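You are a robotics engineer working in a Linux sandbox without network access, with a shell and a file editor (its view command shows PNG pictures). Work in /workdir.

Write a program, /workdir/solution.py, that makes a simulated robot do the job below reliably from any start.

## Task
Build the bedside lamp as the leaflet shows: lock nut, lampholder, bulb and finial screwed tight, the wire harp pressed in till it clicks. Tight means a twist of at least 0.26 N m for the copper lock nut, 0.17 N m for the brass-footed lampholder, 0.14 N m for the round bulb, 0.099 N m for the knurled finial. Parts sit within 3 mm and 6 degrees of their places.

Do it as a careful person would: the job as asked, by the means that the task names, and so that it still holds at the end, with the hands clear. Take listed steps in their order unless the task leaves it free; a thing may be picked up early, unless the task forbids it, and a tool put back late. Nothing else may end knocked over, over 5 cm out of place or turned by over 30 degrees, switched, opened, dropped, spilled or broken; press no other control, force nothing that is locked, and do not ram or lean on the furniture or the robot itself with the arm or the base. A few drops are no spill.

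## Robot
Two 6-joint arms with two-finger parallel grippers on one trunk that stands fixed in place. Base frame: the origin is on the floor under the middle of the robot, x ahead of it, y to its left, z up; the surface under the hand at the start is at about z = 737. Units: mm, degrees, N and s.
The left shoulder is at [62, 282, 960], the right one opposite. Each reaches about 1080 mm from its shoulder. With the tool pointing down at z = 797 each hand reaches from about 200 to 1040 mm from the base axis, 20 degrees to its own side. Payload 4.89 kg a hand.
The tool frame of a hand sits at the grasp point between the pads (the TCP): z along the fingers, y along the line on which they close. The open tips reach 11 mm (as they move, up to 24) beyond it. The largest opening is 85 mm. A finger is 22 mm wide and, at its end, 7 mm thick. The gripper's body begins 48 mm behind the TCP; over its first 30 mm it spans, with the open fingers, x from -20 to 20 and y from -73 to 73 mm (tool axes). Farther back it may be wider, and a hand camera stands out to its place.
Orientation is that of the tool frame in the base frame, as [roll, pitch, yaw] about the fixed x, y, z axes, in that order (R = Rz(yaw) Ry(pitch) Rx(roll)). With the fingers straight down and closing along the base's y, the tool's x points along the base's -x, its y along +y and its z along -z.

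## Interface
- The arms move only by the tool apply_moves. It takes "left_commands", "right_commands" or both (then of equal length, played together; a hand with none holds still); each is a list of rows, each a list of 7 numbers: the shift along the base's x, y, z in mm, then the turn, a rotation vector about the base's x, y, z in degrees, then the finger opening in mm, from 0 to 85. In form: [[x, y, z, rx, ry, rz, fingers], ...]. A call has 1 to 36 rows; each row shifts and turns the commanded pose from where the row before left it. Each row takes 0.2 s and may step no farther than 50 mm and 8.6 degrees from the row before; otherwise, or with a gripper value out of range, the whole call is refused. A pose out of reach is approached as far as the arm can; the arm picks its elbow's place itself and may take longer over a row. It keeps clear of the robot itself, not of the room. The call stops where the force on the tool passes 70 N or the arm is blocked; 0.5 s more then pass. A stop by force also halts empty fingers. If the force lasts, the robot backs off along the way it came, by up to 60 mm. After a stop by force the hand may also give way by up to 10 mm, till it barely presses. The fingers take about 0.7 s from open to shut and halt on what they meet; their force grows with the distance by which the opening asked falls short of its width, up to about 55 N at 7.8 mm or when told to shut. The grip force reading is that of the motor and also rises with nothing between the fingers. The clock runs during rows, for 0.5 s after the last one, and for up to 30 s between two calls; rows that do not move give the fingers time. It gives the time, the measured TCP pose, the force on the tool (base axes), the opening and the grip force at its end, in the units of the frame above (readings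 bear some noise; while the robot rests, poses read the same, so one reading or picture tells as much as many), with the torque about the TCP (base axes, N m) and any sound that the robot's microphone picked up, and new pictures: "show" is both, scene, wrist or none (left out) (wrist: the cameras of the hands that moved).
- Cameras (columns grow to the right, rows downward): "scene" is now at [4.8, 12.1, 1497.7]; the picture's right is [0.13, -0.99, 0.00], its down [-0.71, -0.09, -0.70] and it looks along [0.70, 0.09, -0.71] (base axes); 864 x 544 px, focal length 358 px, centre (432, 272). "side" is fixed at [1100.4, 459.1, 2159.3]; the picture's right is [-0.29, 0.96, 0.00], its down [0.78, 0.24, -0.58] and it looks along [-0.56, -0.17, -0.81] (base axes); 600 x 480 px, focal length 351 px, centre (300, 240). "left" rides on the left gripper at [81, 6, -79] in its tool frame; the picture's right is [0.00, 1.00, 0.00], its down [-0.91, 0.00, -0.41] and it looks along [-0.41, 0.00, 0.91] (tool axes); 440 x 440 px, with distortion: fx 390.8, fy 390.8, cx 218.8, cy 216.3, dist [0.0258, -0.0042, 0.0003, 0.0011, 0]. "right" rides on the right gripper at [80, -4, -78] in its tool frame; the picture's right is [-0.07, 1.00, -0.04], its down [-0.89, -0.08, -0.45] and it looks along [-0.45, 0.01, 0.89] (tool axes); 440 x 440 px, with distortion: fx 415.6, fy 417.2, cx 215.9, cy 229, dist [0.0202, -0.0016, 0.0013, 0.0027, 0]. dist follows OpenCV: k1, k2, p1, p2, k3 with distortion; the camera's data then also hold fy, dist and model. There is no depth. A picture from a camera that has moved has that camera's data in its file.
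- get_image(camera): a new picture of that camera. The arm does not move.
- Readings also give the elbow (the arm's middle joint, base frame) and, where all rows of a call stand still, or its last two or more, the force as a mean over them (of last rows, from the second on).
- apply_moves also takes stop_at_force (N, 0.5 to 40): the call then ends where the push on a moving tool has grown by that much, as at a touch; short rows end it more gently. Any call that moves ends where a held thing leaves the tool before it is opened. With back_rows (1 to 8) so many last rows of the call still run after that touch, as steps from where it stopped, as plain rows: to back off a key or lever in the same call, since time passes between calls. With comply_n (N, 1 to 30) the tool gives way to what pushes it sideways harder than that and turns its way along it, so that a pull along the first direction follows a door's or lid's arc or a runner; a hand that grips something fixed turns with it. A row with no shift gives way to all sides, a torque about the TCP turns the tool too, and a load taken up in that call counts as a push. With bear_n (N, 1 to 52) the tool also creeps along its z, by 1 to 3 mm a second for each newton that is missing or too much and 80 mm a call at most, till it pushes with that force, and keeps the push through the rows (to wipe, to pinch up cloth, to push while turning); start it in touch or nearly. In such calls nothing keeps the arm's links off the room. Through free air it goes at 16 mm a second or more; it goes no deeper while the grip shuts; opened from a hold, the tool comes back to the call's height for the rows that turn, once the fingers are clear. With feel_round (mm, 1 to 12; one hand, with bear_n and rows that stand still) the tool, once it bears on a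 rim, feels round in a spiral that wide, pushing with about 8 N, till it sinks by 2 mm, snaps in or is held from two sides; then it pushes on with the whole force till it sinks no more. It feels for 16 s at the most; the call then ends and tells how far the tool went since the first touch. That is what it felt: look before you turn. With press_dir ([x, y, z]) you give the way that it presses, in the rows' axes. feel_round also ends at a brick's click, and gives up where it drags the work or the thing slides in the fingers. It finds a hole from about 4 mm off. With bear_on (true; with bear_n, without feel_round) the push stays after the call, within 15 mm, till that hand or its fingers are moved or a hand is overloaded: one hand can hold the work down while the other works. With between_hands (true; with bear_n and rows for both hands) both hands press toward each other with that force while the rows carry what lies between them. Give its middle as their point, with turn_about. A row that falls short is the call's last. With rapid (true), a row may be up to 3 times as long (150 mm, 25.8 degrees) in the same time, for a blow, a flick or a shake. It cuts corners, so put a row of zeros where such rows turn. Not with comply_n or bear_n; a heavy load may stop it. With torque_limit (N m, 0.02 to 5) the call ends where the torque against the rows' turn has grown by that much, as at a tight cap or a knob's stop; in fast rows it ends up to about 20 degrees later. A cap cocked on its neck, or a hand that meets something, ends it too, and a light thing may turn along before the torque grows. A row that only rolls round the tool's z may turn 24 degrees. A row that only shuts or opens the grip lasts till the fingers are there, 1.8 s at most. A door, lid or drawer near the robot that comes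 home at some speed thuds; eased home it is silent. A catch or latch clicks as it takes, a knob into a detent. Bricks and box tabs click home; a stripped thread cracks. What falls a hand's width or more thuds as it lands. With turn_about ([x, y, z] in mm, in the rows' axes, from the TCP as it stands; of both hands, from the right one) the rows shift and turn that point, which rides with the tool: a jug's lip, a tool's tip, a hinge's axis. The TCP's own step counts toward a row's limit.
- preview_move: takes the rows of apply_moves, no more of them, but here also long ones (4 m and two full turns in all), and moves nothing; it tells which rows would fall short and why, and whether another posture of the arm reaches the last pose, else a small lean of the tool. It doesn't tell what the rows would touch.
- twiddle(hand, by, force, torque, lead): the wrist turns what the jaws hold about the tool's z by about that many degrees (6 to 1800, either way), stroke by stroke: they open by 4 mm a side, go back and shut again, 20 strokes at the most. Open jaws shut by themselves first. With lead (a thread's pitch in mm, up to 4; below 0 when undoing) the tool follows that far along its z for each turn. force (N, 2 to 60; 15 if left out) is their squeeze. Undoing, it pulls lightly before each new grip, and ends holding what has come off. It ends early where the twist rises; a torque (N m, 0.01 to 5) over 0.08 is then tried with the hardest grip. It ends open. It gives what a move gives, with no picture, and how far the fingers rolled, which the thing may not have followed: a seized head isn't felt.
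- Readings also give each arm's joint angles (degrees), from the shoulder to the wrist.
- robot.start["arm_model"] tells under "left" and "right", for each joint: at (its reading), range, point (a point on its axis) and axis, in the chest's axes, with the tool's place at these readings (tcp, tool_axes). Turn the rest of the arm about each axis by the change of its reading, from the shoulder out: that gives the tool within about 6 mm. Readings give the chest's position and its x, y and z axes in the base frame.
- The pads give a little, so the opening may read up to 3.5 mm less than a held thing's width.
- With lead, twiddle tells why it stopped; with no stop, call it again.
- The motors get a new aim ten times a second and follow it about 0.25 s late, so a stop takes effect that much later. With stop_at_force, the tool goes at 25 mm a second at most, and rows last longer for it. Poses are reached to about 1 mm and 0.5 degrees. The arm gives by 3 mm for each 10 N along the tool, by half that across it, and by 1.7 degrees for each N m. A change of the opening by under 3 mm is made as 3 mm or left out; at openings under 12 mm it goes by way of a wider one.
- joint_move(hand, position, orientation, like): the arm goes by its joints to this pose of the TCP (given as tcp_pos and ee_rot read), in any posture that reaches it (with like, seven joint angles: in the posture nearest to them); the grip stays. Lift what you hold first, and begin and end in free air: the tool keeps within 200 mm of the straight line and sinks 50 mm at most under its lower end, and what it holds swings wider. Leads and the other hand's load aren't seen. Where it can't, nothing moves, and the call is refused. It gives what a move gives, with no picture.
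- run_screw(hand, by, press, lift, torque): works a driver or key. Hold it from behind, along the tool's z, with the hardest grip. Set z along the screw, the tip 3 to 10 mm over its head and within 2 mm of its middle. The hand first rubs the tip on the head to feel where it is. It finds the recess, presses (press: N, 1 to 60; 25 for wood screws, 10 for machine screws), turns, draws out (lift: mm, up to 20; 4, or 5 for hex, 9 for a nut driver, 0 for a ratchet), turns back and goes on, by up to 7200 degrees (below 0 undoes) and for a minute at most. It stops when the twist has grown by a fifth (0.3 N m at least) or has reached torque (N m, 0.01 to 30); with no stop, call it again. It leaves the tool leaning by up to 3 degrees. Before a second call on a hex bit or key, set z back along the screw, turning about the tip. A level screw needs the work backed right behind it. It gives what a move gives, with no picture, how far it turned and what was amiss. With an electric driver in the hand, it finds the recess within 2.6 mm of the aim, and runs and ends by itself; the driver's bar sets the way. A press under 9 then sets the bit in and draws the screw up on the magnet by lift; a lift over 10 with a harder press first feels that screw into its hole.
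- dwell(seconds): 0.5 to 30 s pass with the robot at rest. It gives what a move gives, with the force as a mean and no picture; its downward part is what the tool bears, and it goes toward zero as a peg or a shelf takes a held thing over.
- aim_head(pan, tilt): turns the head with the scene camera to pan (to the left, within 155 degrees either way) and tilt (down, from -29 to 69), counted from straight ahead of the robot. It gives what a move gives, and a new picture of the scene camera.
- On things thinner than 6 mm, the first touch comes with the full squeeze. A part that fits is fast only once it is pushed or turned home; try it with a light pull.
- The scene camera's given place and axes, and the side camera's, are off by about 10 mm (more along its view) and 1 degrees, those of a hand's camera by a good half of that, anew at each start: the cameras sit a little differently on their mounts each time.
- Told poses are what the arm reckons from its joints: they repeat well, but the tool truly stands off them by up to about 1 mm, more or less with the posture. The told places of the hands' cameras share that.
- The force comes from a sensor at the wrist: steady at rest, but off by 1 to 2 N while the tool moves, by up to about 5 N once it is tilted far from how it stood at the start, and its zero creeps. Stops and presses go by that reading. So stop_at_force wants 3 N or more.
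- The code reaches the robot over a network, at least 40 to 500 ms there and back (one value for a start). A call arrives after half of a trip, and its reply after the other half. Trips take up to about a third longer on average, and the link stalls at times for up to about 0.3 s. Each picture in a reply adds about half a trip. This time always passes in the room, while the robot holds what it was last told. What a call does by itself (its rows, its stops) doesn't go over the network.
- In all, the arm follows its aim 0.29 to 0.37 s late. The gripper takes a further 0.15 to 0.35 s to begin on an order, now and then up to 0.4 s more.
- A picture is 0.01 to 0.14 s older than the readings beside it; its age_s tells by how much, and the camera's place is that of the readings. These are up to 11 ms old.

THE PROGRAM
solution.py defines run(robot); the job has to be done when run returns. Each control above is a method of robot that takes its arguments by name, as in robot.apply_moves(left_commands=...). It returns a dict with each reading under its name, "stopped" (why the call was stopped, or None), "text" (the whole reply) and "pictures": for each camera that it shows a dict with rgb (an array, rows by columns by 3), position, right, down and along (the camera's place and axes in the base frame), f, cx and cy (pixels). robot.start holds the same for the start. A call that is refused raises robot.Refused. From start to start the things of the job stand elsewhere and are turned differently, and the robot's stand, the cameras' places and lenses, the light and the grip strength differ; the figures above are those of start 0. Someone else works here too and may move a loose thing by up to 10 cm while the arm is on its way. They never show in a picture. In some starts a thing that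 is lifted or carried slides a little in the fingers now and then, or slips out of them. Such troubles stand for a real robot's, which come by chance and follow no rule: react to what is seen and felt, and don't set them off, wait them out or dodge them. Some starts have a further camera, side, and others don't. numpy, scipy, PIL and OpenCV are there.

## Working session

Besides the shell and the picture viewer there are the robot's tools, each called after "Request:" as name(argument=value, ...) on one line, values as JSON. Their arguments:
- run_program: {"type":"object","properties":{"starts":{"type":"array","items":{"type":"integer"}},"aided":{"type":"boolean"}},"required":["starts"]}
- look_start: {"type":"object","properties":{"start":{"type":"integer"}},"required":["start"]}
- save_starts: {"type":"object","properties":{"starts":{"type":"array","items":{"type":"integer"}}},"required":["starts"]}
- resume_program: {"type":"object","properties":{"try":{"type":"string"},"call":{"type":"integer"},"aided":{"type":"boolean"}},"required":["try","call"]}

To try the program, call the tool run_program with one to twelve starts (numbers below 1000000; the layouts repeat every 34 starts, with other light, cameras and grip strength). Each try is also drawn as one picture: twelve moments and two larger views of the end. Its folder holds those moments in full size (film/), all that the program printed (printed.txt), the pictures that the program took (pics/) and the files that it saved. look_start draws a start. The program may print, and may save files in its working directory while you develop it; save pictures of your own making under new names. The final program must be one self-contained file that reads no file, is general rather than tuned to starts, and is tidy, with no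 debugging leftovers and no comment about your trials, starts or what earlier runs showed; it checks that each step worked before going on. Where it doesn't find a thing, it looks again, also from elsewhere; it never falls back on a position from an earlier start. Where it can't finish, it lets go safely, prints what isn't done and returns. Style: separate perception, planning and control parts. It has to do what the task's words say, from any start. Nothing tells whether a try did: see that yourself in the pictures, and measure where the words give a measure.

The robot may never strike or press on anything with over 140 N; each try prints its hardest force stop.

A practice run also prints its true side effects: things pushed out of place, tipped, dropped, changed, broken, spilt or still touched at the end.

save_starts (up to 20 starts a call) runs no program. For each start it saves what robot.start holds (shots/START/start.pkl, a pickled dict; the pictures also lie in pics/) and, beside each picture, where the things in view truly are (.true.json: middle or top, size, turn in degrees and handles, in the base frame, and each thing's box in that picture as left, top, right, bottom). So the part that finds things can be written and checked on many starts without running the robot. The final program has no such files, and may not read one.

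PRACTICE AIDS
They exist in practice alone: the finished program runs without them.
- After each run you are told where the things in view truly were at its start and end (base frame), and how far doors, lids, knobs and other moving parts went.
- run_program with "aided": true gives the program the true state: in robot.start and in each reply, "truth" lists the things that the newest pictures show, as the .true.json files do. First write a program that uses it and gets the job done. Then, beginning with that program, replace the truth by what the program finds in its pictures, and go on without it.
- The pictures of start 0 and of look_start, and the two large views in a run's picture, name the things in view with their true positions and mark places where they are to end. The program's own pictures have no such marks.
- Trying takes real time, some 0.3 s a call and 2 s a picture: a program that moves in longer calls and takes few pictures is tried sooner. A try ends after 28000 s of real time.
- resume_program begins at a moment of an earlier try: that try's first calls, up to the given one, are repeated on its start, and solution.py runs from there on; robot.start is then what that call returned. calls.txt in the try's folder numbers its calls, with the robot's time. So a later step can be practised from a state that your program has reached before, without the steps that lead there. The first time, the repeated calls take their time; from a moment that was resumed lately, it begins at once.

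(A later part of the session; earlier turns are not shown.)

```bash
cd /workdir && cat src/30_planning.py
```

```text
# ======================================================================================
# Planning
# ======================================================================================

FINGER_ROOM = 11  # by how much the fingers open beyond a part's width


def parking(hand):
    return Pose(shoulder(hand) + [420, 40 * SIDES[hand], 130], tool_axes(0))


class Terrain:
    """A height map of the table. A hand that is clear of it can also come and go straight up."""

    CELL, ORIGIN, SIZE = 2.0, np.array([350.0, -650.0]), np.array([500, 750])
    MARGINS = (2, 4, 8, 14, 22, LINK_RADIUS + 6)  # the grades of clearance, and the one for the arm's links
    ROOMY = 3  # the grade wanted on the way
    NEIGHBOURS = 150  # how high the things beside the kit are taken to be

    def __init__(self, scene, *without):
        self.table = scene.table
        heights = np.full(self.SIZE, -1e3, 'f')
        for thing in scene.things(*without):
            np.maximum.at(heights, self.cells(thing.points), thing.points[:, 2].astype('f'))
        self.heights, maps = heights, []
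        for inner, margin in zip((0, *self.MARGINS), self.MARGINS):
            size = 2 * round((margin - inner) / self.CELL) + 1
            heights = cv2.dilate(heights, cv2.getStructuringElement(cv2.MORPH_ELLIPSE, (size, size)))
            maps.append(heights + margin - 1.5)
        self.maps = np.dstack(maps)
        self.across, self.sides = Y, np.array([-1e4, 1e4])
        if scene.area is not None:
            self.across = scene.block.pose.R[:, 0]
            self.sides = np.percentile(scene.area[:, 0] @ self.across[:2], [0, 100])

    def cells(self, points):
        return tuple(np.clip(((points[:, :2] - self.ORIGIN) / self.CELL).astype(int), 0, self.SIZE - 1).T)

    def grade(self, points):
        """How many of the margins all these points keep."""
        return (self.maps[self.cells(points)] < points[:, 2:]).all(0).sum()

    def clearance(self, stance, opening):
        """The grade of an arm's clearance (0 if it touches), and how far it reaches out over the neighbours."""
        fingers, body = stance.tool(finger_points(round(opening))), stance.tool(HAND_POINTS)
        if (fingers[:, 2].min() < self.table or body[:, 2].min() < self.table + 2.5
                or stance.links[:, 2].min() < self.table + LINK_RADIUS + 6 or self.grade(stance.links) < len(self.MARGINS)):
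            return 0, 0
        points = np.vstack([fingers, body, *(stance.links + (side * self.across - Z) * 40 for side in (-1, 1))])
        low = points[points[:, 2] < self.table + self.NEIGHBOURS] @ self.across
        beyond = max(self.sides[0] - low.min(initial=1e4), low.max(initial=-1e4) - self.sides[1], 0)
        return max(min(self.grade(fingers), self.grade(body) - 1), 0), beyond

    def cost(self, hand, tool, opening, rise=0):
        """How awkward it is to work at this pose and to come to it from above; infinite if it can't be done."""
        stance = posture(hand, tool)
        above = stance and posture(hand, tool.shifted(Z * rise))
        grade, beyond = self.clearance(stance, opening) if above else (0, 0)
        if not grade or beyond > 80:
            return np.inf
        joints = np.array([stance.joints, above.joints])
        spare = np.minimum(joints - JOINT_RANGE[:, 0], JOINT_RANGE[:, 1] - joints).min(0)
        return ((40, 18, 7, 2, 0)[grade - 1] + 0.8 * max(beyond - 20, 0) + np.maximum(14 - spare, 0).sum()
                + 0.02 * abs(stance.joints[5]))

    def room(self):
        """For each cell, the distance to the nearest thing."""
        return cv2.distanceTransform((self.maps[..., 0] < 0).astype(np.uint8), cv2.DIST_L2, 5) * self.CELL


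def gap_between(spheres, others):
    return (cdist(spheres[:, :3], others[:, :3]) - spheres[:, 3:] - others[:, 3]).min()


def plan_route(terrain, hand, start, goal, opening, load, other_arm):
    """The legs of a short way between two poses that keeps clear of everything, or None.

    The load is given in the tool's frame, the other arm as spheres.
    """
    cargo = load.points[::max(1, len(load.points) // 500)] if load else None

    def passable(leg, plumb):
        last = None
        for share in np.linspace(0, 1, int(leg.steps(16, 7)) + 2):
            stance = posture(hand, leg.at(share), slack=2.5)
            if not stance or (last and abs(stance.joints - last.joints).max() > 60):
                return False
            if gap_between(stance.spheres, other_arm) < (0 if plumb else 15):
                return False
            if not plumb:
                grade, beyond = terrain.clearance(stance, opening)
                if grade < terrain.ROOMY or beyond > 30 or (load and terrain.grade(stance.tool(cargo)) <= terrain.ROOMY):
                    return False
            last = stance
        return True

    def connect(a, b):
        direct = Leg(a, b)
        plumb = length(b.p[:2] - a.p[:2]) < 4 and direct.steps(1e9, 1) < 2
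        if not plumb and min(a.p[2], b.p[2]) < terrain.table + 45:
            return None
        legs = [direct] + [Leg(a, b, direct.spin - np.copysign(360, direct.spin))] * (not plumb)
        return next((leg for leg in legs if passable(leg, plumb)), None)

    nodes = [start, goal]
    for pose in (start, goal):
        nodes += [pose.shifted(Z * rise) for rise in (20, 45, 80, 120, 160, 200, 250, 320, 390)
                  if pose.p[2] + rise < terrain.table + 500]
        inward = unit((shoulder(hand) - pose.p) * [1, 1, 0])
        nodes += [Pose(np.r_[(pose.p + inward * back)[:2], terrain.table + height], pose.R)
                  for back, height in ((70, 200), (140, 280), (200, 400))]
    nodes += [Pose(parking(hand).p + [90, -SIDES[hand] * inward, rise], tool_axes(0)) for inward, rise in ((50, 0), (220, 70))]
    nodes = nodes[:2] + [node for node in nodes[2:] if posture(hand, node)]

    def effort(i, j):
        return Leg(nodes[i], nodes[j]).steps(1, 0.2) + 0.2 * length(nodes[i].p - nodes[j].p)

    ways = {0: []}
    remaining = [effort(i, 1) for i in range(len(nodes))]
    queue = [(effort(0, j) + remaining[j], 0, j) for j in range(1, len(nodes))]
    heapq.heapify(queue)
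    while queue and 1 not in ways:
        total, i, j = heapq.heappop(queue)
        leg = j not in ways and connect(nodes[i], nodes[j])
        if leg:
            ways[j] = ways[i] + [leg]
            for k in set(range(len(nodes))) - set(ways):
                heapq.heappush(queue, (total - remaining[j] + 60 + effort(j, k) + remaining[k], j, k))
    return ways.get(1)


@dataclass
class Grasp:
    """A way to hold a part: the hand is turned about the part's axis by spin and leans by lean."""
    hand: str
    thing: Thing
    spin: float
    lean: float
    tool: Pose
    cost: float

    @property
    def held(self):
        """The part in the tool's frame."""
        return self.thing.at(self.tool.inverse @ self.thing.pose)


PAD_SPOTS = np.array([(x, 0, -depth) for x in np.arange(-11, 11.1, 1) for depth in np.arange(0.5, 20, 0.5)])


def place_pads(thing, spin, lean, table):
    """The tool pose that lays most of the part's hold line well inside the pads, and how firm that is (0 to 1).

    The pads stay off the table, and above the part's underside so that it can be set on something.
    """
    axes = thing.pose.R @ tool_axes(spin, lean)
    tip = fingertip(thing.width)
    line = (thing.place(np.linspace(*thing.kind.hold, 9)) - thing.handle) @ axes
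    contact = PAD_SPOTS[:, None] + line
    inside = np.minimum(PAD_HALF - abs(contact[..., 0]), -contact[..., 2])
    firmness = np.sqrt(np.clip(inside / 6, 0, 1)).mean(1)
    half = (thing.width + FINGER_ROOM) / 2 + PAD_THICK
    corners = np.array([(x, y, 0) for x in (-PAD_HALF, PAD_HALF) for y in (-half, half)])
    corners = thing.handle + (corners - PAD_SPOTS[:, None]) @ axes.T
    underside = -2.5 if thing.kind.stands_first and thing.tilt > 45 else 1.3
    allowed = (corners[..., 2].min(1) > table + 1.3) & (((corners - thing.pose.p) @ thing.pose.axis).min(1) > underside)
    best = np.argmax((firmness - 0.003 * length(PAD_SPOTS)) * allowed)
    return Pose(thing.handle - axes @ (PAD_SPOTS[best] + Z * tip), axes), firmness[best] * allowed[best]


def level_spin(thing):
    """The spin at which the fingers close level on a part that doesn't stand upright."""
    return bearing(thing.pose.R[2])


def regrasp(grasp, thing, table):
    """The same grasp on the part as it has been seen since."""
    if thing.pose.axis @ grasp.thing.pose.axis < 0:
        thing = thing.flipped()
    spin = bearing(thing.pose.R.T @ grasp.tool.R[:, 1]) - 90
    if thing.kind.period:
        spin = round(spin / 180) * 180
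    return replace(grasp, thing=thing, spin=spin, tool=place_pads(thing, spin, grasp.lean, table)[0])


def plan_grasps(scene, thing):
    """The best grasp of the part for each hand and each lean that allows one."""
    terrain, kind = Terrain(scene, thing), thing.kind
    standing = abs(thing.pose.axis[2]) > 0.98
    versions = [thing] + [thing.flipped()] * (kind.reversible and thing.tilt > 45)
    if kind.period:
        versions = [thing.at(thing.pose @ Pose(R=turn(Z * yaw))) for yaw in range(0, 360, kind.period) if yaw != 180]
        spins = (0, 180)
    best = {}
    for version in versions:
        if not kind.period:
            spins = range(0, 360, 15) if standing else [level_spin(version) + half + roll for half in (0, 180)
                                                        for roll in (0, -7, 7, -14, 14, -21, 21)]
        for spin, lean in itertools.product(spins, range(-175, 181, 5)):
            axes = version.pose.R @ tool_axes(spin, lean)
            if axes[2, 2] > -0.5 or abs(axes[2, 1]) > 0.4 or (standing and abs(lean) < 30 and lean % 10):
                continue
            tool, firmness = place_pads(version, spin, lean, scene.table)
            for hand in SIDES if firmness > 0.36 else ():
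                cost = terrain.cost(hand, tool, thing.width + FINGER_ROOM, 55) + 60 * (1 - firmness) + 50 * abs(axes[2, 1])
                if cost < (best[hand, lean].cost if (hand, lean) in best else np.inf):
                    best[hand, lean] = Grasp(hand, version, spin, lean, tool, cost)
    return sorted(best.values(), key=lambda grasp: grasp.cost)


def plan_seating(scene, terrain, step, hand, held):
    """The part's best pose where the hand leaves it on the lamp, with its cost."""
    kind = step.kind
    yaws = {'harp': (0, 180), 'shade': range(30, 360, 60)}.get(kind.name, range(0, 360, 15))
    rise = (scene.lamp.shape.height - step.landing) * scene.scale + 25
    options = [scene.on_lamp(kind, step.landing, yaw).pose for yaw in yaws]
    return min(((terrain.cost(hand, pose @ held.pose.inverse, held.width + FINGER_ROOM, rise), pose) for pose in options),
               key=first)


def plan_mounting(scene, step, thing, grasps=None):
    """The best grasp with which the part can go straight on the lamp, or None."""
    terrain = Terrain(scene, thing)
    best = None
    for grasp in plan_grasps(scene, thing) if grasps is None else grasps:
        if abs(grasp.lean) > (30 if thing.kind.stands_first else 100) or (best and grasp.cost > best.cost):
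            continue
        cost = grasp.cost + plan_seating(scene, terrain, step, grasp.hand, grasp.held)[0] + 0.1 * abs(grasp.lean)
        if cost < (best.cost if best else np.inf):
            best = replace(grasp, cost=cost)
    return best


def reach_of(spots):
    """Distances of spots from the nearer and from the farther shoulder."""
    return np.sort([length(spots[..., :2] - shoulder(hand)[:2]) for hand in SIDES], axis=0)


def table_spots(scene, inset):
    """A grid of spots that lie so far inside the area in which the kit was laid out."""
    low, high = scene.area[:, 0].min(0), scene.area[:, 0].max(0)
    grid = itertools.product(*(np.arange(a, b, 10.0) for a, b in zip(low, high)))
    return np.array([(*xy, scene.table) for xy in grid if cv2.pointPolygonTest(scene.area, xy, True) > inset])


def free_spots(scene, terrain, thing, count=8):
    """Roomy spots that are easy to reach and away from the lamp, the best first."""
    spots = table_spots(scene, 35)
    room = terrain.room()[terrain.cells(spots)] - thing.reach
    near, far = reach_of(spots)
    merit = (np.minimum(room, 70) - 0.6 * np.maximum(near - 780, 0) - 0.15 * np.maximum(far - 880, 0)
             - 0.6 * np.maximum(190 - length(spots - scene.lamp.pose.p), 0))
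    chosen = []
    for spot in spots[room > 12][np.argsort(-merit[room > 12])]:
        if len(chosen) < count and all(length(spot - other) > 45 for other in chosen):
            chosen.append(spot)
    return chosen


def plan_turning(scene, thing, grasps):
    """A grasp and a pose to set the part down so that it ends nearer to upright, or None.

    A lying part is stood up, leaning so little that it rocks upright; an inverted one is laid on its side.
    """
    terrain = Terrain(scene, thing)
    spots = free_spots(scene, terrain, thing)
    options = [(np.inf, None)]
    for grasp in grasps:
        steepest = 40 if grasp.lean > 0 else 61
        tilt = max(abs(grasp.lean) - steepest, 0 if thing.tilt < 135 else 75)
        if tilt > (25 if thing.tilt < 135 else 110):
            continue
        for (rank, spot), yaw in itertools.product(enumerate(spots), range(0, 360, 20)):
            axes = tool_axes(yaw, grasp.lean - np.copysign(tilt, grasp.lean)) @ grasp.held.pose.R
            goal = thing.at(Pose(R=axes)).resting(spot).pose
            cost = terrain.cost(grasp.hand, goal @ grasp.held.pose.inverse, thing.width + FINGER_ROOM, 55)
            options.append((grasp.cost + cost + 2 * rank + 0.5 * tilt, (grasp, goal)))
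    return min(options, key=first)[1]


def plan_set_down(scene, terrain, hand, held, axes):
    """Poses in which a held part can be set down tilted as in these axes, with their costs, the best first."""
    options = []
    for (rank, spot), yaw in itertools.product(enumerate(free_spots(scene, terrain, held)), range(0, 360, 30)):
        goal = held.at(Pose(R=turn(Z * yaw) @ axes)).resting(spot).pose
        tool = (goal @ held.pose.inverse).shifted(Z * 2)
        options.append((terrain.cost(hand, tool, held.width + FINGER_ROOM, 55) + 2 * rank, yaw, goal))
    options.sort(key=first)
    best_by_yaw = {yaw: (cost, goal) for cost, yaw, goal in reversed(options) if cost < np.inf}
    return sorted(best_by_yaw.values(), key=first)


def plan_part(scene, step, thing):
    """What to do next with a part: (grasp, None) to mount it, (grasp, pose) to set it down better, or None."""
    def outlook(part):
        grasps = plan_grasps(scene, part)
        direct = plan_mounting(scene, step, part, grasps)
        return grasps, (direct, None) if direct else part.tilt > 45 and plan_turning(scene, part, grasps)

    grasps, plan = outlook(thing)
    if plan or not grasps:
        return plan or None
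    scene = copy.copy(scene)
    scene.swap(thing, None)
    terrain = Terrain(scene)
    for grasp in grasps[:3]:
        for _, goal in plan_set_down(scene, terrain, grasp.hand, grasp.held, grasp.thing.pose.R):
            if outlook(thing.at(goal))[1]:
                return grasp, goal
    return None


WORKING_REACH = 765  # from a shoulder, within which a hand can point straight down over the whole lamp


def plan_site(scene, highest_lift):
    """A better spot for the lamp and the lift that the way there needs, or None."""
    lamp, terrain = scene.lamp, Terrain(scene, scene.lamp)
    radius = length(lamp.shape.points[:, :2]).max() * lamp.scale
    spots = table_spots(scene, radius - 15)
    near, far = reach_of(spots)
    room = terrain.room()[terrain.cells(spots)] - radius
    cost = 0.5 * np.maximum(far - 850, 0) + 0.15 * length(spots - lamp.pose.p) + 0.5 * np.maximum(45 - room, 0)
    disc = np.array([(x, y, 0) for x in range(-70, 71, 7) for y in range(-70, 71, 7) if np.hypot(x, y) < radius + 2])
    options = [(np.inf, None)]
    for i in np.flatnonzero((near < WORKING_REACH - 8) & (far < 960) & (room > 12)):
        swept = (np.linspace(lamp.pose.p, spots[i], 16)[:, None] + disc).reshape(-1, 3)
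        lift = max(terrain.maps[terrain.cells(swept)][:, 1].max() - scene.table, 0)
        if lift <= highest_lift:
            options.append((cost[i] + 2 * lift + 30 * (lift > 0), (spots[i], lift)))
    return min(options, key=first)[1]


def viewpoint(target, distance, yaw, tilt):
    """A tool pose from which the hand's camera has the target in sight beside the fingers."""
    axes = tool_axes(yaw, tilt)
    return Pose(target - axes @ (np.array([80, 0, -77]) + distance * np.array([-0.37, 0, 0.93])), axes)


def plan_looks(scene, target, distance, tilts, count):
    """Viewpoints of one hand on a target that lie well apart, as (hand, poses)."""
    terrain = Terrain(scene)
    hand = min(SIDES, key=lambda name: length(target - shoulder(name)))
    ahead = bearing(target - shoulder(hand))
    poses = [viewpoint(target, distance + more, ahead + yaw, tilt) for more in (0, 70, 140) for tilt in tilts
             for yaw in (0, -35, 35, -70, 70)]
    chosen = []
    for pose in poses:
        stance = pose.p[2] > scene.table + 110 and posture(hand, pose)
        if stance and len(chosen) < count and all(length(pose(HAND_SPHERES[3, :3]) - other(HAND_SPHERES[3, :3])) > 70
                                                  for other in chosen):
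            grade, beyond = terrain.clearance(stance, WIDE_OPEN)
            chosen += [pose] * int(grade > terrain.ROOMY and beyond < 20)
    return hand, chosen


def survey_poses(hand, table):
    """Two rows of poses that look down on the hand's half of the table, then three that look across it."""
    side = SIDES[hand]
    rows = [(680, 50, -20, -9), (690, 195, 10, -10), (690, 345, -10, -10),
            (825, 345, -15, 0), (810, 195, 10, 0), (770, 65, -15, 3),
            (790, 290, -45, 25), (715, 40, 0, 30), (740, -30, 32, 18)]
    return [Pose((x + 15 * side * (y < 100), 85 + side * y, table + 310), tool_axes(side * yaw, tilt))
            for x, y, yaw, tilt in rows]
```

```bash
cd /workdir && sed -n 1,340p src/20_perception.py
```

```text
# ======================================================================================
# Perception
# ======================================================================================

SURE, LIKELY = 0.27, 0.12  # scores from which a find needs no second look, and from which it counts at all
APPARENT_SCALE = 0.995  # blurred edges make a part look this much smaller than it is


class Camera:
    """What has been learnt about one hand camera: its mounting error and its colour cast."""

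    def __init__(self):
        self.mount = Pose()
        self.grey = np.log([90.0, 90.0, 90.0])


class View:
    """One picture of a hand camera, with the maps that models are compared with."""

    DARK = 8.0  # grey levels added before ratios are taken, so that noise in the dark counts little

    def __init__(self, picture, camera, tool, opening):
        self.camera, self.tool = camera, tool
        self.rgb = np.ascontiguousarray(picture['rgb'])
        self.size = np.array(self.rgb.shape[1::-1])
        self.told = Pose(picture['position'], Rotation.from_matrix(
            np.c_[picture['right'], picture['down'], picture['along']]).as_matrix())
        self.focal = np.array([picture['f'], picture.get('fy', picture['f'])])
        self.centre = np.array([picture['cx'], picture['cy']])
        self.distortion = np.array(picture.get('dist', np.zeros(5)), float)
        self.colour = np.log(cv2.GaussianBlur(self.rgb.astype('f'), (0, 0), 1.0) + self.DARK)
        self.slopes = self._slopes()
        self.clear = self._beside_fingers(opening)

    @property
    def pose(self):
        return self.told @ self.camera.mount

    def from_tool(self):
        """The same view in the frame of its hand."""
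        view = copy.copy(self)
        view.told, view.tool = self.tool.inverse @ self.told, Pose()
        return view

    def _slopes(self):
        """Slopes along both picture axes of brightness and two hues, in units of a faint edge."""
        smooth = cv2.GaussianBlur(self.rgb.astype('f'), (0, 0), 0.7)
        bands = smooth @ np.array([[0.33, 0.7, -0.4], [0.34, -0.7, -0.4], [0.33, 0.0, 0.8]], 'f')
        slopes = [cv2.Sobel(bands, -1, *order, scale=1 / 8) for order in ((1, 0), (0, 1))]
        noise = np.percentile(abs(slopes[0][::3, ::3]), 35, axis=(0, 1)).astype('f') / 0.45
        level = cv2.GaussianBlur(bands[..., 0], (0, 0), 3)[..., None]
        faint = np.hypot(3.5 * noise, 0.018 * (level + self.DARK))
        return [slope / faint for slope in slopes]

    def _beside_fingers(self, opening):
        clear = np.ones(self.rgb.shape[:2], np.uint8)
        for corners in finger_boxes(opening)[:6]:
            pixels, _ = self.project(self.tool(list(itertools.product(*zip(*corners)))))
            cv2.fillConvexPoly(clear, cv2.convexHull(pixels.astype(np.int32)), 0)
        return clear

    def project(self, points):
        """Pixels and depths of points."""
        pose = self.pose
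        local = (points - pose.p) @ pose.R
        x, y = (local[:, :2] / np.maximum(local[:, 2:], 5)).T
        k1, k2, p1, p2, k3 = self.distortion
        r2 = np.minimum(x * x + y * y, 1.2)
        gain = 1 + r2 * (k1 + r2 * (k2 + r2 * k3)) + 2 * np.clip(p1 * y + p2 * x, -0.01, 0.01)
        return np.c_[x * gain + p2 * r2, y * gain + p1 * r2] * self.focal + self.centre, local[:, 2]

    def rays(self, pixels):
        """Directions of pixels in the camera's own axes."""
        matrix = np.array([[self.focal[0], 0, self.centre[0]], [0, self.focal[1], self.centre[1]], [0, 0, 1]])
        flat = cv2.undistortPoints(np.asarray(pixels, float).reshape(-1, 1, 2), matrix, self.distortion)[:, 0]
        return np.c_[flat, np.ones(len(flat))]

    def on_level(self, pixels, height):
        """Where the pixels' rays come down to a height."""
        pose = self.pose
        rays = self.rays(pixels) @ pose.R.T
        return pose.p + rays * ((height - pose.p[2]) / np.minimum(rays[:, 2:], -0.05))

    def shows(self, pixels):
        inside = ((pixels > 2) & (pixels < self.size - 3)).all(1)
        u, v = (pixels * inside[:, None]).astype(int).T
        return inside & (self.clear[v, u] > 0)

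    def frames(self, thing):
        """Whether some of the thing may lie within the picture."""
        pixels, depth = self.project(thing.middle[None])
        margin = 0.7 * thing.reach * self.focal / max(depth[0], 20)
        return depth[0] > 20 and (abs(pixels[0] - self.size / 2) < self.size / 2 + margin).all()


def sample(image, pixels):
    grid = pixels.astype('f').reshape(len(pixels), -1, 2)
    values = cv2.remap(image, grid, None, cv2.INTER_LINEAR, borderMode=cv2.BORDER_REPLICATE)
    return values.reshape(*pixels.shape[:-1], -1)


class Cover:
    """A coarse depth picture of one thing, which tells what the thing hides in a view."""

    def __init__(self, thing, view):
        pixels, depth = view.project(thing.points)
        self.cell = max(1.0, 1.2 * GRAIN * view.focal[0] / max(np.percentile(depth, 10), 40))
        self.limits = np.clip([pixels.min(0), pixels.max(0)], 0, view.size) + np.array([[-2], [2]]) * self.cell
        size = self._cells(self.limits[1:])
        nearest = np.full((size[0][0] + 1, size[1][0] + 1), 1e6, 'f')
        np.minimum.at(nearest, self._cells(pixels[depth > 5]), depth[depth > 5].astype('f'))
        self.nearest = nearest
        self.inner = cv2.dilate(nearest, np.ones((3, 3)))

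    def _cells(self, pixels):
        return tuple(((np.clip(pixels, *self.limits) - self.limits[0]) / self.cell).astype(int).T)

    def hides(self, pixels, depth, own=False):
        return depth > (self.inner if own else self.nearest)[self._cells(pixels)] + (1.5 if own else 5)


def in_sight(thing, view, points, covers):
    """Pixels of points of the thing, and which of them nothing hides."""
    pixels, depth = view.project(points)
    seen = view.shows(pixels) & (depth > 20) & ~Cover(thing, view).hides(pixels, depth, own=True)
    for cover in covers:
        seen &= ~cover.hides(pixels, depth)
    return pixels, seen


def facing_edges(thing, view):
    """The edge samples of the thing's shape that are its contour, or creases turned to the camera."""
    edges = thing.shape.edges
    sight = thing.pose.inverse(view.pose.p) / thing.scale - edges[:, :3]
    one, other = (np.einsum('ij,ij->i', edges[:, k:k + 3], sight) > 0 for k in (6, 9))
    return edges[(one != other) | (one & (edges[:, 12] > 0))]


def facing_skin(thing, view):
    """Spots on the thing that are turned to the camera, their apparent sizes and their materials."""
    spots = thing.shape.spots
    points = thing.place(spots[:, :3])
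    facing = (unit(spots[:, 3:6]) @ thing.pose.R.T * unit(view.pose.p - points)).sum(1)
    return points[facing > 0.3], facing[facing > 0.3], spots[facing > 0.3, 6].astype(int)


class Outline:
    """The edges that a thing would show in a view."""

    def __init__(self, thing, view, covers=()):
        edges = facing_edges(thing, view)
        self.edges = edges[in_sight(thing, view, thing.place(edges[:, :3]), covers)[1]]
        self.view = view
        self.follow(thing)

    def follow(self, thing):
        self.points = thing.place(self.edges[:, :3])
        self.pixels, self.depth = self.view.project(self.points)
        along = self.view.project(thing.place(self.edges[:, :3] + self.edges[:, 3:6]))[0] - self.pixels
        self.weights = length(along)
        self.normals = unit(along)[:, ::-1] * [1, -1]

    def slopes(self, offsets):
        """Squared slope of the picture across and along each edge, at offsets across it."""
        pixels = self.pixels[:, None] + self.normals[:, None] * offsets[:, None]
        su, sv = (sample(slope, pixels) for slope in self.view.slopes)
        nu, nv = self.normals.T[..., None, None]
        return ((su * nu + sv * nv) ** 2).sum(2), ((sv * nu - su * nv) ** 2).sum(2)

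    def support(self):
        """For each edge sample, how clearly the picture shows an edge there (-1 to 1)."""
        across, along = self.slopes(np.zeros(1))
        return ((across - 2 * along) / (across + 2 * along + 1))[:, 0]

    def gaps(self, reach):
        """Offsets in pixels to the most fitting edges of the picture, and how far to trust each."""
        offsets = np.arange(-reach - 1, reach + 1.1, 0.5)
        across, along = self.slopes(offsets)
        strength = np.sqrt(across)
        left, middle, right = strength[:, :-2], strength[:, 1:-1], strength[:, 2:]
        clarity = np.maximum((across - 3 * along) / (across + 3 * along + 2), 0)[:, 1:-1]
        merit = clarity * ((middle >= left) & (middle > right)) * np.exp(-0.5 * (offsets[1:-1] / reach) ** 2)
        best = (np.arange(len(merit)), merit.argmax(1))
        bend = np.maximum(2 * middle[best] - left[best] - right[best], 1e-6)
        return offsets[1:-1][best[1]] + np.clip(0.25 * (right[best] - left[best]) / bend, -0.3, 0.3), merit[best]

    def pull(self):
        """Pixels that each sample moves across its edge for a millimetre along each base axis."""
        pose = self.view.pose
        slant = (self.normals * (self.pixels - self.view.centre)).sum(1)
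        return np.c_[self.normals * self.view.focal, -slant] / self.depth[:, None] @ pose.R.T


@dataclass
class Freedom:
    """How far a fit may be expected to move a thing: mm along and degrees about three axes."""
    shift: tuple
    turn: tuple = (0, 0, 0)
    scale: float = 0.0
    axes: np.ndarray = field(default_factory=lambda: np.eye(3))
    pivot: np.ndarray = None


class Sight:
    """Views together with the known things that may hide something in them."""

    def __init__(self, views, others=()):
        self.views, self.others, self._covers = list(views), list(others), {}

    def of(self, thing):
        """The views that may show the thing, each with the covers that may lie before it."""
        for view in self.views:
            if view.frames(thing):
                eye = view.pose.p
                ray = unit(thing.middle - eye)
                before = [other for other in self.others
                          if length(np.cross(other.middle - eye, ray)) < other.reach + thing.reach]
                for other in before:
                    if (view, other) not in self._covers:
                        self._covers[view, other] = Cover(other, view)
                yield view, [self._covers[view, other] for other in before]

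    def fit(self, thing, freedom, reaches=(4, 2.5, 1.5)):
        """The thing moved so that its outline lies on the edges of the pictures."""
        spread = np.r_[freedom.shift, np.radians(freedom.turn), freedom.scale]
        pivot = thing.middle if freedom.pivot is None else freedom.pivot
        moved = np.zeros(7)
        for reach in reaches:
            outlines = [Outline(thing, view, covers) for view, covers in self.of(thing)]
            outlines = [outline for outline in outlines if len(outline.points) > 5]
            for _ in range(2 if outlines else 0):
                rows = []
                for outline in outlines:
                    outline.follow(thing)
                    gaps, trust = outline.gaps(reach)
                    pull = outline.pull()
                    rows.append(np.c_[pull @ freedom.axes, np.cross(outline.points - pivot, pull) @ freedom.axes,
                                      ((outline.points - thing.pose.p) * pull).sum(1), gaps, trust * outline.weights])
                rows = np.vstack(rows)
                step = robust_step(rows[:, :7] * spread, rows[:, 7], rows[:, 8] / 8, reach / 2.5, moved)
                moved += step
                step = step * spread
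                shift = freedom.axes @ step[:3]
                pose = thing.pose.turned(turn(freedom.axes @ np.degrees(step[3:6])), pivot).shifted(shift)
                thing, pivot = Thing(thing.kind, pose, thing.scale * (1 + step[6])), pivot + shift
        return thing

    def evidence(self, thing):
        """For each view: how much of the thing is in sight, how well edges agree, how well colours agree."""
        rows = []
        for view, covers in self.of(thing):
            outline = Outline(thing, view, covers)
            points, areas, paints = facing_skin(thing, view)
            pixels, seen = in_sight(thing, view, points, covers)
            if len(outline.points) > 5 and seen.sum() > 3:
                colours = agreement(hues(sample(view.colour, pixels[seen]) - view.camera.grey), paints[seen])
                rows.append(((areas[seen].sum() / areas.sum()) ** 2,
                             np.average(outline.support(), weights=outline.weights + 1e-9),
                             np.average(colours, weights=areas[seen])))
        return np.array(rows).reshape(-1, 3)

    def backing(self, thing):
        """How well the pictures bear out as much of the thing's outline as is in sight, up to 1."""
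        outlines = [Outline(thing, view, covers) for view, covers in self.of(thing)]
        outlines = [outline for outline in outlines if len(outline.points) > 5]
        return sum(o.weights @ o.support() for o in outlines) / (sum(o.weights.sum() for o in outlines) + 30)

    def track(self, thing, freedom, good=0.4, tries=10):
        """Like fit, but also from other starts within the freedom until a fit is good; with its backing."""
        fitted = self.fit(thing, freedom)
        best = (self.backing(fitted) + 0.02, fitted)
        chance = np.random.default_rng(0).normal(size=(tries, 6)) * np.r_[freedom.shift, freedom.turn]
        for jump in [np.zeros(6), *chance]:
            pivot = thing.middle if freedom.pivot is None else freedom.pivot
            start = thing.pose.turned(turn(freedom.axes @ jump[3:]), pivot).shifted(freedom.axes @ jump[:3])
            fitted = self.fit(thing.at(start), freedom, (12, 6, 3, 1.5))
            best = max(best, (self.backing(fitted), fitted), key=first)
            if best[0] > good:
                break
        return best

    def score(self, thing):
        """How sure it is that the thing is there, from 0 to about 0.7."""
        shares, edges, colours = self.evidence(thing).T
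        return (shares * np.maximum(edges, 0) * colours).sum() / (shares.sum() + 0.15)


def robust_step(slopes, gaps, weights, tolerance, moved):
    """Least squares that discounts stray gaps, with a unit prior on the sum of all steps."""
    step = np.zeros(slopes.shape[1])
    for width in (3 * tolerance, 1.5 * tolerance, tolerance, tolerance):
        weighted = slopes.T * (weights / (1 + ((gaps - slopes @ step) / width) ** 2) ** 2)
        step = np.linalg.solve(weighted @ slopes + np.eye(len(step)), weighted @ gaps - moved)
    return step


def calibrate(camera, views):
    """Finds the camera's mounting error from spots seen in several views; returns the spots in space."""
    sift = cv2.SIFT_create(900, contrastThreshold=0.015)
    spots = []
    for view in views:
        grey = cv2.cvtColor(view.rgb, cv2.COLOR_RGB2GRAY)
        grey = cv2.convertScaleAbs(grey, alpha=200 / max(np.percentile(grey, 99), 20))
        keys, marks = sift.detectAndCompute(grey, cv2.erode(view.clear, np.ones((25, 25))))
        if len(keys) > 8:
            spots.append((view.told, view.rays(np.array([key.pt for key in keys]) - 0.25), marks))
    pairs = [(i, j, spots[i][1][best.queryIdx], spots[j][1][best.trainIdx])
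             for i, j in itertools.combinations(range(len(spots)), 2) if length(spots[i][0].p - spots[j][0].p) > 30
             for best, second in cv2.BFMatcher().knnMatch(spots[i][2], spots[j][2], k=2)
             if best.distance < 0.72 * second.distance]
    if len(pairs) < 40:
        return np.zeros((0, 3))
    first, second, rays_a, rays_b = map(np.array, zip(*pairs))
    axes, places = np.array([s[0].R for s in spots]), np.array([s[0].p for s in spots])

    def crossing(error):
        """By how many pixels each pair of rays misses, where it crosses and how far ahead."""
        R, p = axes @ turn(error[3:]), places + axes @ error[:3]
        a, b = np.einsum('nij,nj->ni', R[first], rays_a), np.einsum('nij,nj->ni', R[second], rays_b)
        normal, base = np.cross(a, b), p[second] - p[first]
        size = length(normal) + 1e-9
        ta, tb = ((np.cross(base, ray) * normal).sum(1) / size ** 2 for ray in (b, a))
        miss = (base * normal).sum(1) / size / np.hypot(ta, tb) * views[0].focal[0]
        return miss, p[first] + a * ta[:, None], np.minimum(ta, tb)

    error = np.zeros(6)
    miss, _, ahead = crossing(error)
    likely = (abs(miss) < 25) & (ahead > 80)
    for tolerance in (4, 1.2, 0.4):
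        error = least_squares(lambda e: np.r_[crossing(e)[0][likely], e / [20, 20, 25, 2, 2, 2]],
                              error, loss='cauchy', f_scale=tolerance).x
    camera.mount = Pose(error[:3], turn(error[3:]))
    miss, points, ahead = crossing(error)
    return points[(abs(miss) < 0.6) & (ahead > 80)]


def hues(colour):
    """Log colours as log(red/green), log(blue/green) and log brightness."""
```

```bash
cd /workdir && sed -n 340,660p src/20_perception.py
```

```text
    """Log colours as log(red/green), log(blue/green) and log brightness."""
    return colour @ np.array([[1, 0, 0.33], [-1, -1, 0.5], [0, 1, 0.17]], 'f')


def balance(camera, views):
    """Takes the commonest near-neutral colour in the views, the mat's, for the camera's grey."""
    colours = np.vstack([cv2.blur(view.colour, (5, 5))[::6, ::6][view.clear[::6, ::6] > 0] for view in views])
    tints = hues(colours)[:, :2]
    near = cdist(tints[::len(tints) // 200], tints) < 0.04
    votes = near.sum(1) * np.exp(-(length(tints[::len(tints) // 200]) / 0.4) ** 2)
    camera.grey = np.median(colours[near[votes.argmax()]], axis=0)


def agreement(seen, paints):
    """How well hues agree with materials, from 0 to 1. Gloss and shade change a tint's strength most."""
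    wanted = np.array(list(MATERIALS.values()), 'f')[paints]
    off = seen - wanted
    strength = length(wanted[..., :2])
    paler = (off[..., :2] * wanted[..., :2]).sum(-1) / strength
    other = (off[..., :2] ** 2).sum(-1) - paler ** 2
    distance = paler ** 2 / (0.045 ** 2 + (0.3 * strength) ** 2) + other / (0.03 + 0.05 * strength) ** 2
    return np.exp(-(distance + (off[..., 2] / 0.45) ** 2) / 8)


def resting_axes(kind, tilts):
    """The orientations to try for a kind that rests at these tilts."""
    for tilt in tilts:
        period = (kind.period or 1) if tilt in (0, 180) else 360
        step = np.clip(450 / kind.shape.reach, 6, 30) * (2 if kind.rolls else 1)
        for yaw in np.arange(0, period, step):
            yield turn(Z * yaw) @ turn(X * tilt)


def evenly(weights, count):
    """Indices of so many samples, spread by their weights."""
    return np.searchsorted(np.cumsum(weights), (np.arange(count) + 0.5) / count * weights.sum())


class Scanner:
    """Slides the look that a resting thing would have over one view, tile by tile, at half size."""

    TILE, PAD, DIRECTIONS = 44, 110, 12

    def __init__(self, view):
        self.view = view
        su, sv = view.slopes
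        tensor = np.dstack([(su * su - sv * sv).sum(2), (2 * su * sv).sum(2), (su * su + sv * sv).sum(2) + 1])
        tensor = cv2.GaussianBlur(tensor, (0, 0), 1.0)[::2, ::2]
        clear = view.clear[::2, ::2]
        angles = np.arange(self.DIRECTIONS) * 2 * np.pi / self.DIRECTIONS
        maps = [np.maximum((tensor[..., 0] * np.cos(a) + tensor[..., 1] * np.sin(a)) / tensor[..., 2], -0.6)
                for a in angles]
        seen = hues(view.colour[::2, ::2] - view.camera.grey)
        maps += [agreement(seen, paint) for paint in range(len(MATERIALS))]
        padded = np.pad(np.array(maps, 'f') * clear, ((0, 0), (self.PAD,) * 2, (self.PAD,) * 2))
        self.maps = padded[:, self.PAD:-self.PAD, self.PAD:-self.PAD]
        self.windows = np.lib.stride_tricks.sliding_window_view(padded, (self.TILE,) * 2, (1, 2))

    def blank(self, thing):
        """Leaves out what a known thing accounts for."""
        pixels = self.view.project(thing.points)[0]
        u, v = (pixels[self.view.shows(pixels)] / 2).round().astype(int).T
        taken = np.zeros(self.maps.shape[1:], np.uint8)
        taken[v, u] = 1
        self.maps[:self.DIRECTIONS] *= 1 - cv2.erode(cv2.dilate(taken, np.ones((5, 5))), np.ones((3, 3)))

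    def tiles(self, kind):
        """Corners of the tiles that hold both edges and the kind's main colour."""
        paint = np.bincount(kind.shape.spots[:, 6].astype(int)).argmax()
        busy = cv2.dilate(cv2.blur(self.maps[:self.DIRECTIONS].max(0), (7, 7)), np.ones((5, 5)))
        hope = cv2.blur(self.maps[self.DIRECTIONS + paint], (5, 5)) * busy
        return [np.array([u, v]) for v in range(0, hope.shape[0], self.TILE) for u in range(0, hope.shape[1], self.TILE)
                if hope[v:v + self.TILE, u:u + self.TILE].max() > 0.17]

    def guesses(self, kind, scene, tilts):
        """The best match, with its merit, in each tile that shows a wanted part of the table."""
        view, found = self.view, []
        things = [Thing(kind, Pose(R=R), scene.scale).resting(Z * scene.table) for R in resting_axes(kind, tilts)]
        for corner in self.tiles(kind):
            spot = view.on_level(2 * corner + self.TILE, things[0].middle[2])[0] * [1, 1, 0]
            if scene.may_hold_parts(spot, 70):
                found.append(max((self.match(thing.at(thing.pose.shifted(spot)), corner) for thing in things),
                                 key=first))
        return [(merit, thing) for merit, thing in found if merit > 0.03 and scene.may_hold_parts(thing.middle)]

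    def match(self, thing, corner):
        view = self.view
        edges = facing_edges(thing, view)
        sight = unit(thing.pose.inverse(view.pose.p))
        edges = edges[evenly(length(edges[:, 3:6] - np.outer(edges[:, 3:6] @ sight, sight)), 64)]
        points, areas, paints = facing_skin(thing, view)
        chosen = evenly(areas, 20)
        ends = thing.place(np.vstack([edges[:, :3], edges[:, :3] + edges[:, 3:6]]))
        pixels = view.project(np.vstack([ends, points[chosen]]))[0]
        along = pixels[64:128] - pixels[:64]
        layers = np.round(np.arctan2(-along[:, 0], along[:, 1]) / np.pi * self.DIRECTIONS).astype(int) % self.DIRECTIONS
        u, v = np.clip(np.round(pixels / 2).astype(int) - self.TILE // 2 + self.PAD, 0, min(self.windows.shape[1:3]) - 1).T
        merit = (self.windows[layers, v[:64], u[:64]].mean(0)
                 * self.windows[self.DIRECTIONS + paints[chosen], v[128:], u[128:]].mean(0))
        slide = 2 * (np.array(np.unravel_index(merit.argmax(), merit.shape))[::-1] - self.TILE // 2)
        anchor = np.median(ends, axis=0)
        shift = view.on_level(view.project(anchor[None])[0] + slide, anchor[2])[0] - anchor
        return merit.max(), thing.at(thing.pose.shifted(shift))


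def resting_freedom(thing):
    """The ways in which a thing that rests on the table can be placed."""
    lying = abs(thing.pose.axis[2]) < 0.95
    tilt = (20 if thing.kind.rolls else 1.5) if lying else 0
    return Freedom((6, 6, 4 if thing.kind.rolls else 0.5), (tilt, tilt, 15 if lying or thing.kind.period else 0),
                   pivot=thing.handle if thing.kind.rolls else None)


def best_roll(sight, thing, table):
    """A sphere turned about its centre till its cap or bore lies where the pictures are busy."""
    views = sorted(sight.of(thing), key=lambda pair: -Outline(thing, *pair).weights.sum())[:6]
    if not views:
        return thing

    def busy(guess):
        marks = [0.0]
        for view, covers in views:
            outline = Outline(guess, view, covers)
            narrow = (length(outline.edges[:, :2]) < 6) & (outline.edges[:, 2] < GLOBE_CENTRE)
            if narrow.sum() > 8:
                energy = np.percentile(sum(outline.slopes(np.arange(-2.0, 3)))[narrow].max(1), 35)
                marks.append(energy / (energy + 6))
        return sum(marks) / len(marks)

    directions = [turn(Z * yaw) @ turn(X * tilt) @ Z for tilt in thing.kind.rolls
                  for yaw in np.arange(0, 360, 9 / max(np.sin(np.radians(tilt)), 0.01))]
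    guesses = [thing.at(thing.pose.turned(swing(thing.pose.axis, axis), thing.handle)) for axis in directions]
    guesses = [guess for guess in guesses if guess.pose.p[2] > table - 3] or [thing]
    return sight.fit(max(guesses, key=busy), Freedom((2, 2, 2), (5, 5, 5), pivot=thing.handle), (3, 1.5))


class Search:
    """Looks through some views for things that rest on the table, beside those already known."""

    def __init__(self, views, known):
        self.sight = Sight(views)
        self.scanners = [Scanner(view) for view in views if view.pose.axis[2] < -0.7]
        for thing in known:
            self.claim(thing)

    def claim(self, thing):
        self.sight.others.append(thing)
        for scanner in self.scanners:
            scanner.blank(thing)

    def find(self, kind, scene, tilts, freedom=None):
        """The likeliest thing of this kind in the views, with its score; (0, None) if there is none."""
        guesses = [guess for scanner in self.scanners for guess in scanner.guesses(kind, scene, tilts)]
        guesses = [guess for guess in guesses if not any(overlap(guess[1], other) for other in self.sight.others)]
        score, found = 0, None
        for rank, starts in enumerate(itertools.islice(gather(guesses, 20 if freedom else 7), 9)):
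            if rank > 2 and score > SURE:
                break
            for start in starts:
                thing = self.sight.fit(start, freedom or resting_freedom(start), (9, 5, 2.5, 1.5)[not freedom:])
                score, found = max((score, found), (self.sight.score(thing), thing), key=first)
        if found and kind.rolls and any(tilts):
            found = best_roll(self.sight, found, scene.table)
        return score, found


def gather(guesses, within):
    """Groups of unlike guesses for one place, the place with the most votes first."""
    guesses = sorted(guesses, key=first, reverse=True)
    while guesses:
        votes = np.array([merit for merit, _ in guesses]) ** 2
        centres = np.array([thing.handle if thing.kind.rolls else thing.middle for _, thing in guesses])
        apart = cdist(centres, centres)
        gaps = apart[((apart < within) @ votes + votes).argmax()]
        starts = []
        for (_, thing), gap in zip(guesses, gaps):
            if gap < within and all(length(thing.pose.p - other.pose.p) > 2.5 or not np.allclose(thing.pose.R, other.pose.R)
                                    for other in starts):
                starts.append(thing)
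        yield starts[:4]
        guesses = [guess for guess, gap in zip(guesses, gaps) if gap > within + 3]


def harp_in(block, sight):
    """The harp that stands in one end of the block, with its score."""
    fits = []
    for yaw in (0, 180):
        pose = block.pose @ Pose(R=turn(Z * yaw)) @ Pose(np.array(HARP_IN_BLOCK) * block.scale)
        fits.append(sight.fit(Thing(KINDS['harp'], pose, block.scale), Freedom((2, 2, 1), (2, 2, 2), pivot=pose.p)))
    return max(((sight.score(thing), thing) for thing in fits), key=first)


def find_leaflet(spots, table):
    """The leaning sheet on which most of the spots lie, a little oversized, or None."""
    spots = spots[(spots[:, 2] > table + 15) & (spots[:, 2] < table + LEAFLET_LENGTH)]
    if len(spots) < 30:
        return None
    a, b, c = spots[np.random.default_rng(0).integers(len(spots), size=(3, 200))]
    normals = unit(np.cross(b - a, c - a))
    on = abs(spots @ normals.T - (a * normals).sum(1)) < 4 * (length(normals) > 0.5)
    spots = spots[on[:, on.sum(0).argmax()]]
    spots = spots[length(spots - np.median(spots, axis=0)) < LEAFLET_LENGTH]
    middle = spots.mean(0)
    normal = np.linalg.svd(spots - middle, full_matrices=False)[2][2]
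    normal *= np.sign(normal[2])
    across = unit(np.cross(Z, normal))
    up = np.cross(normal, across)
    low, high = np.percentile((spots - middle) @ across, [1, 99])
    foot = middle + across * (low + high) / 2 + up * (table - middle[2]) / max(up[2], 0.3)
    half = (high - low) / 2 + 30
    sheet = Shape(box((-half, 0, -3), (half, LEAFLET_LENGTH, 0), 'white'))
    return Thing(Kind('leaflet', sheet), Pose(foot, np.c_[across, up, normal]), 1.0)


def adjust(camera, views, things, known):
    """Fits the camera's mount together with the places of upright things, the table's height and
    the kit's scale; returns the last two."""
    things = list(things)
    sights = [Sight(views, [other for other in known if other is not thing]) for thing in things]
    spread = np.r_[[2] * 3, np.radians([0.3] * 3), 5, 0.03, [3] * (2 * len(things))]
    moved = np.zeros(len(spread))
    for reach in (3.5, 2.5, 1.5, 1.5):
        rows = []
        for i, (thing, sight) in enumerate(zip(things, sights)):
            for outline in (Outline(thing, view, covers) for view, covers in sight.of(thing)):
                if len(outline.points) > 5:
                    eye, pull, (gaps, trust) = outline.view.pose, outline.pull(), outline.gaps(reach)
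                    own = np.zeros((len(pull), len(things), 2))
                    own[:, i] = pull[:, :2]
                    rows.append(np.c_[-pull @ eye.R, np.cross(pull, outline.points - eye.p) @ eye.R, pull[:, 2],
                                      ((outline.points - thing.pose.p) * pull).sum(1), own.reshape(len(pull), -1),
                                      gaps, trust * outline.weights / np.sqrt(outline.weights.sum() + 100)])
        if not rows:
            break
        rows = np.vstack(rows)
        step = robust_step(rows[:, :-2] * spread, rows[:, -2], rows[:, -1], reach / 2.5, moved)
        moved += step
        step = step * spread
        camera.mount = camera.mount @ Pose(step[:3], turn(np.degrees(step[3:6])))
        things = [Thing(thing.kind, thing.pose.shifted(np.r_[shift, step[6]]), thing.scale * (1 + step[7]))
                  for thing, shift in zip(things, step[8:].reshape(-1, 2))]
    return things[0].pose.p[2], things[0].scale


def overlap(a, b):
    """Whether the two things would stand in each other."""
    if length(a.middle - b.middle) > a.reach + b.reach:
        return False
    small, large = sorted((a, b), key=lambda thing: thing.reach)
    depth = cv2.pointPolygonTest(large.footprint, tuple(small.middle[:2]), True)
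    return depth > (14 if KINDS['bulb'] in (a.kind, b.kind) else -2)


class Scene:
    """What is known of the table: the loose parts, the lamp as far as it is built and the fixtures."""

    def __init__(self, table):
        self.table, self.scale = table, 0.975
        self.leaflet = self.block = self.lamp = self.area = None
        self.loose = []

    def things(self, *without):
        return [thing for thing in (self.leaflet, self.block, self.lamp, *self.loose) if thing and thing not in without]

    def may_hold_parts(self, point, margin=0):
        """Whether the point is within reach and before this kit's leaflet, not by a neighbour's."""
        if self.leaflet:
            across, _, before = self.leaflet.pose.inverse(point)
            if abs(across) > 470 + margin or (before < -margin - 15 and abs(across) < self.leaflet.reach / 2):
                return False
        return 420 - margin < point[0] < 1150 + margin

    def swap(self, old, new):
        self.loose = [thing for thing in self.loose if thing is not old] + ([new] if new else [])

    def on_lamp(self, kind, height, yaw=0.0):
        """A part of this kind on the lamp's axis, at a nominal height."""
        place = np.r_[self.lamp.pose.p[:2], self.lamp.pose.p[2] + height * self.scale]
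        return Thing(kind, Pose(place, self.lamp.pose.R @ turn(Z * yaw)), self.scale)

    def lamp_with(self, kind, height, axes=None):
        """The lamp with one more part."""
        lamp = self.lamp
        yaw = 0 if axes is None else bearing(lamp.pose.R.T @ axes[:, 0])
        shape = Shape(lamp.shape.solid(), kind.shape.solid(Pose(Z * height, turn(Z * yaw))))
        return Thing(replace(lamp.kind, shape=shape, period=lamp.kind.period or kind.period), lamp.pose, lamp.scale)


def lamp_freedom(lamp):
    return Freedom((4, 4, 0.7), (0, 0, 8 if lamp.kind.period else 0), pivot=lamp.pose.p)


def locate_lamp(sight, lamp):
    """The lamp fitted to the views, however its saddle has turned, with its backing."""
    backing, lamp = sight.track(lamp, lamp_freedom(lamp), good=0.3, tries=6)
    if lamp.kind.period:
        turned = max((lamp.at(lamp.pose @ Pose(R=turn(Z * yaw))) for yaw in range(-90, 90, 6)), key=sight.backing)
        turned = sight.fit(turned, lamp_freedom(lamp))
        return max((backing, lamp), (sight.backing(turned), turned), key=first)
    return backing, lamp


def locate_held(views, held):
    """The pose in the hand of what it holds, with its backing.

    One camera tells little of the distance, so that stays near what was expected unless the thing
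    has visibly slid.
    """
    sight = Sight(view.from_tool() for view in views)
    ray = unit((held.handle - sight.views[0].pose.p) * [1, 0, 1])
    axes = np.c_[np.cross(Y, ray), Y, ray]
    sway = 5 if held.kind.rolls or held.kind.period else 0.7
    backing, found = sight.track(held, Freedom((3, 1.2, 2), (sway, 7, sway), 0.005, axes, held.handle))
    slid = (found.handle - held.handle) @ axes
    if abs(slid[0]) < 1.2 and abs(slid[2]) < 3:
        found = found.at(found.pose.shifted(-0.7 * slid[2] * ray))
    return backing, found
```

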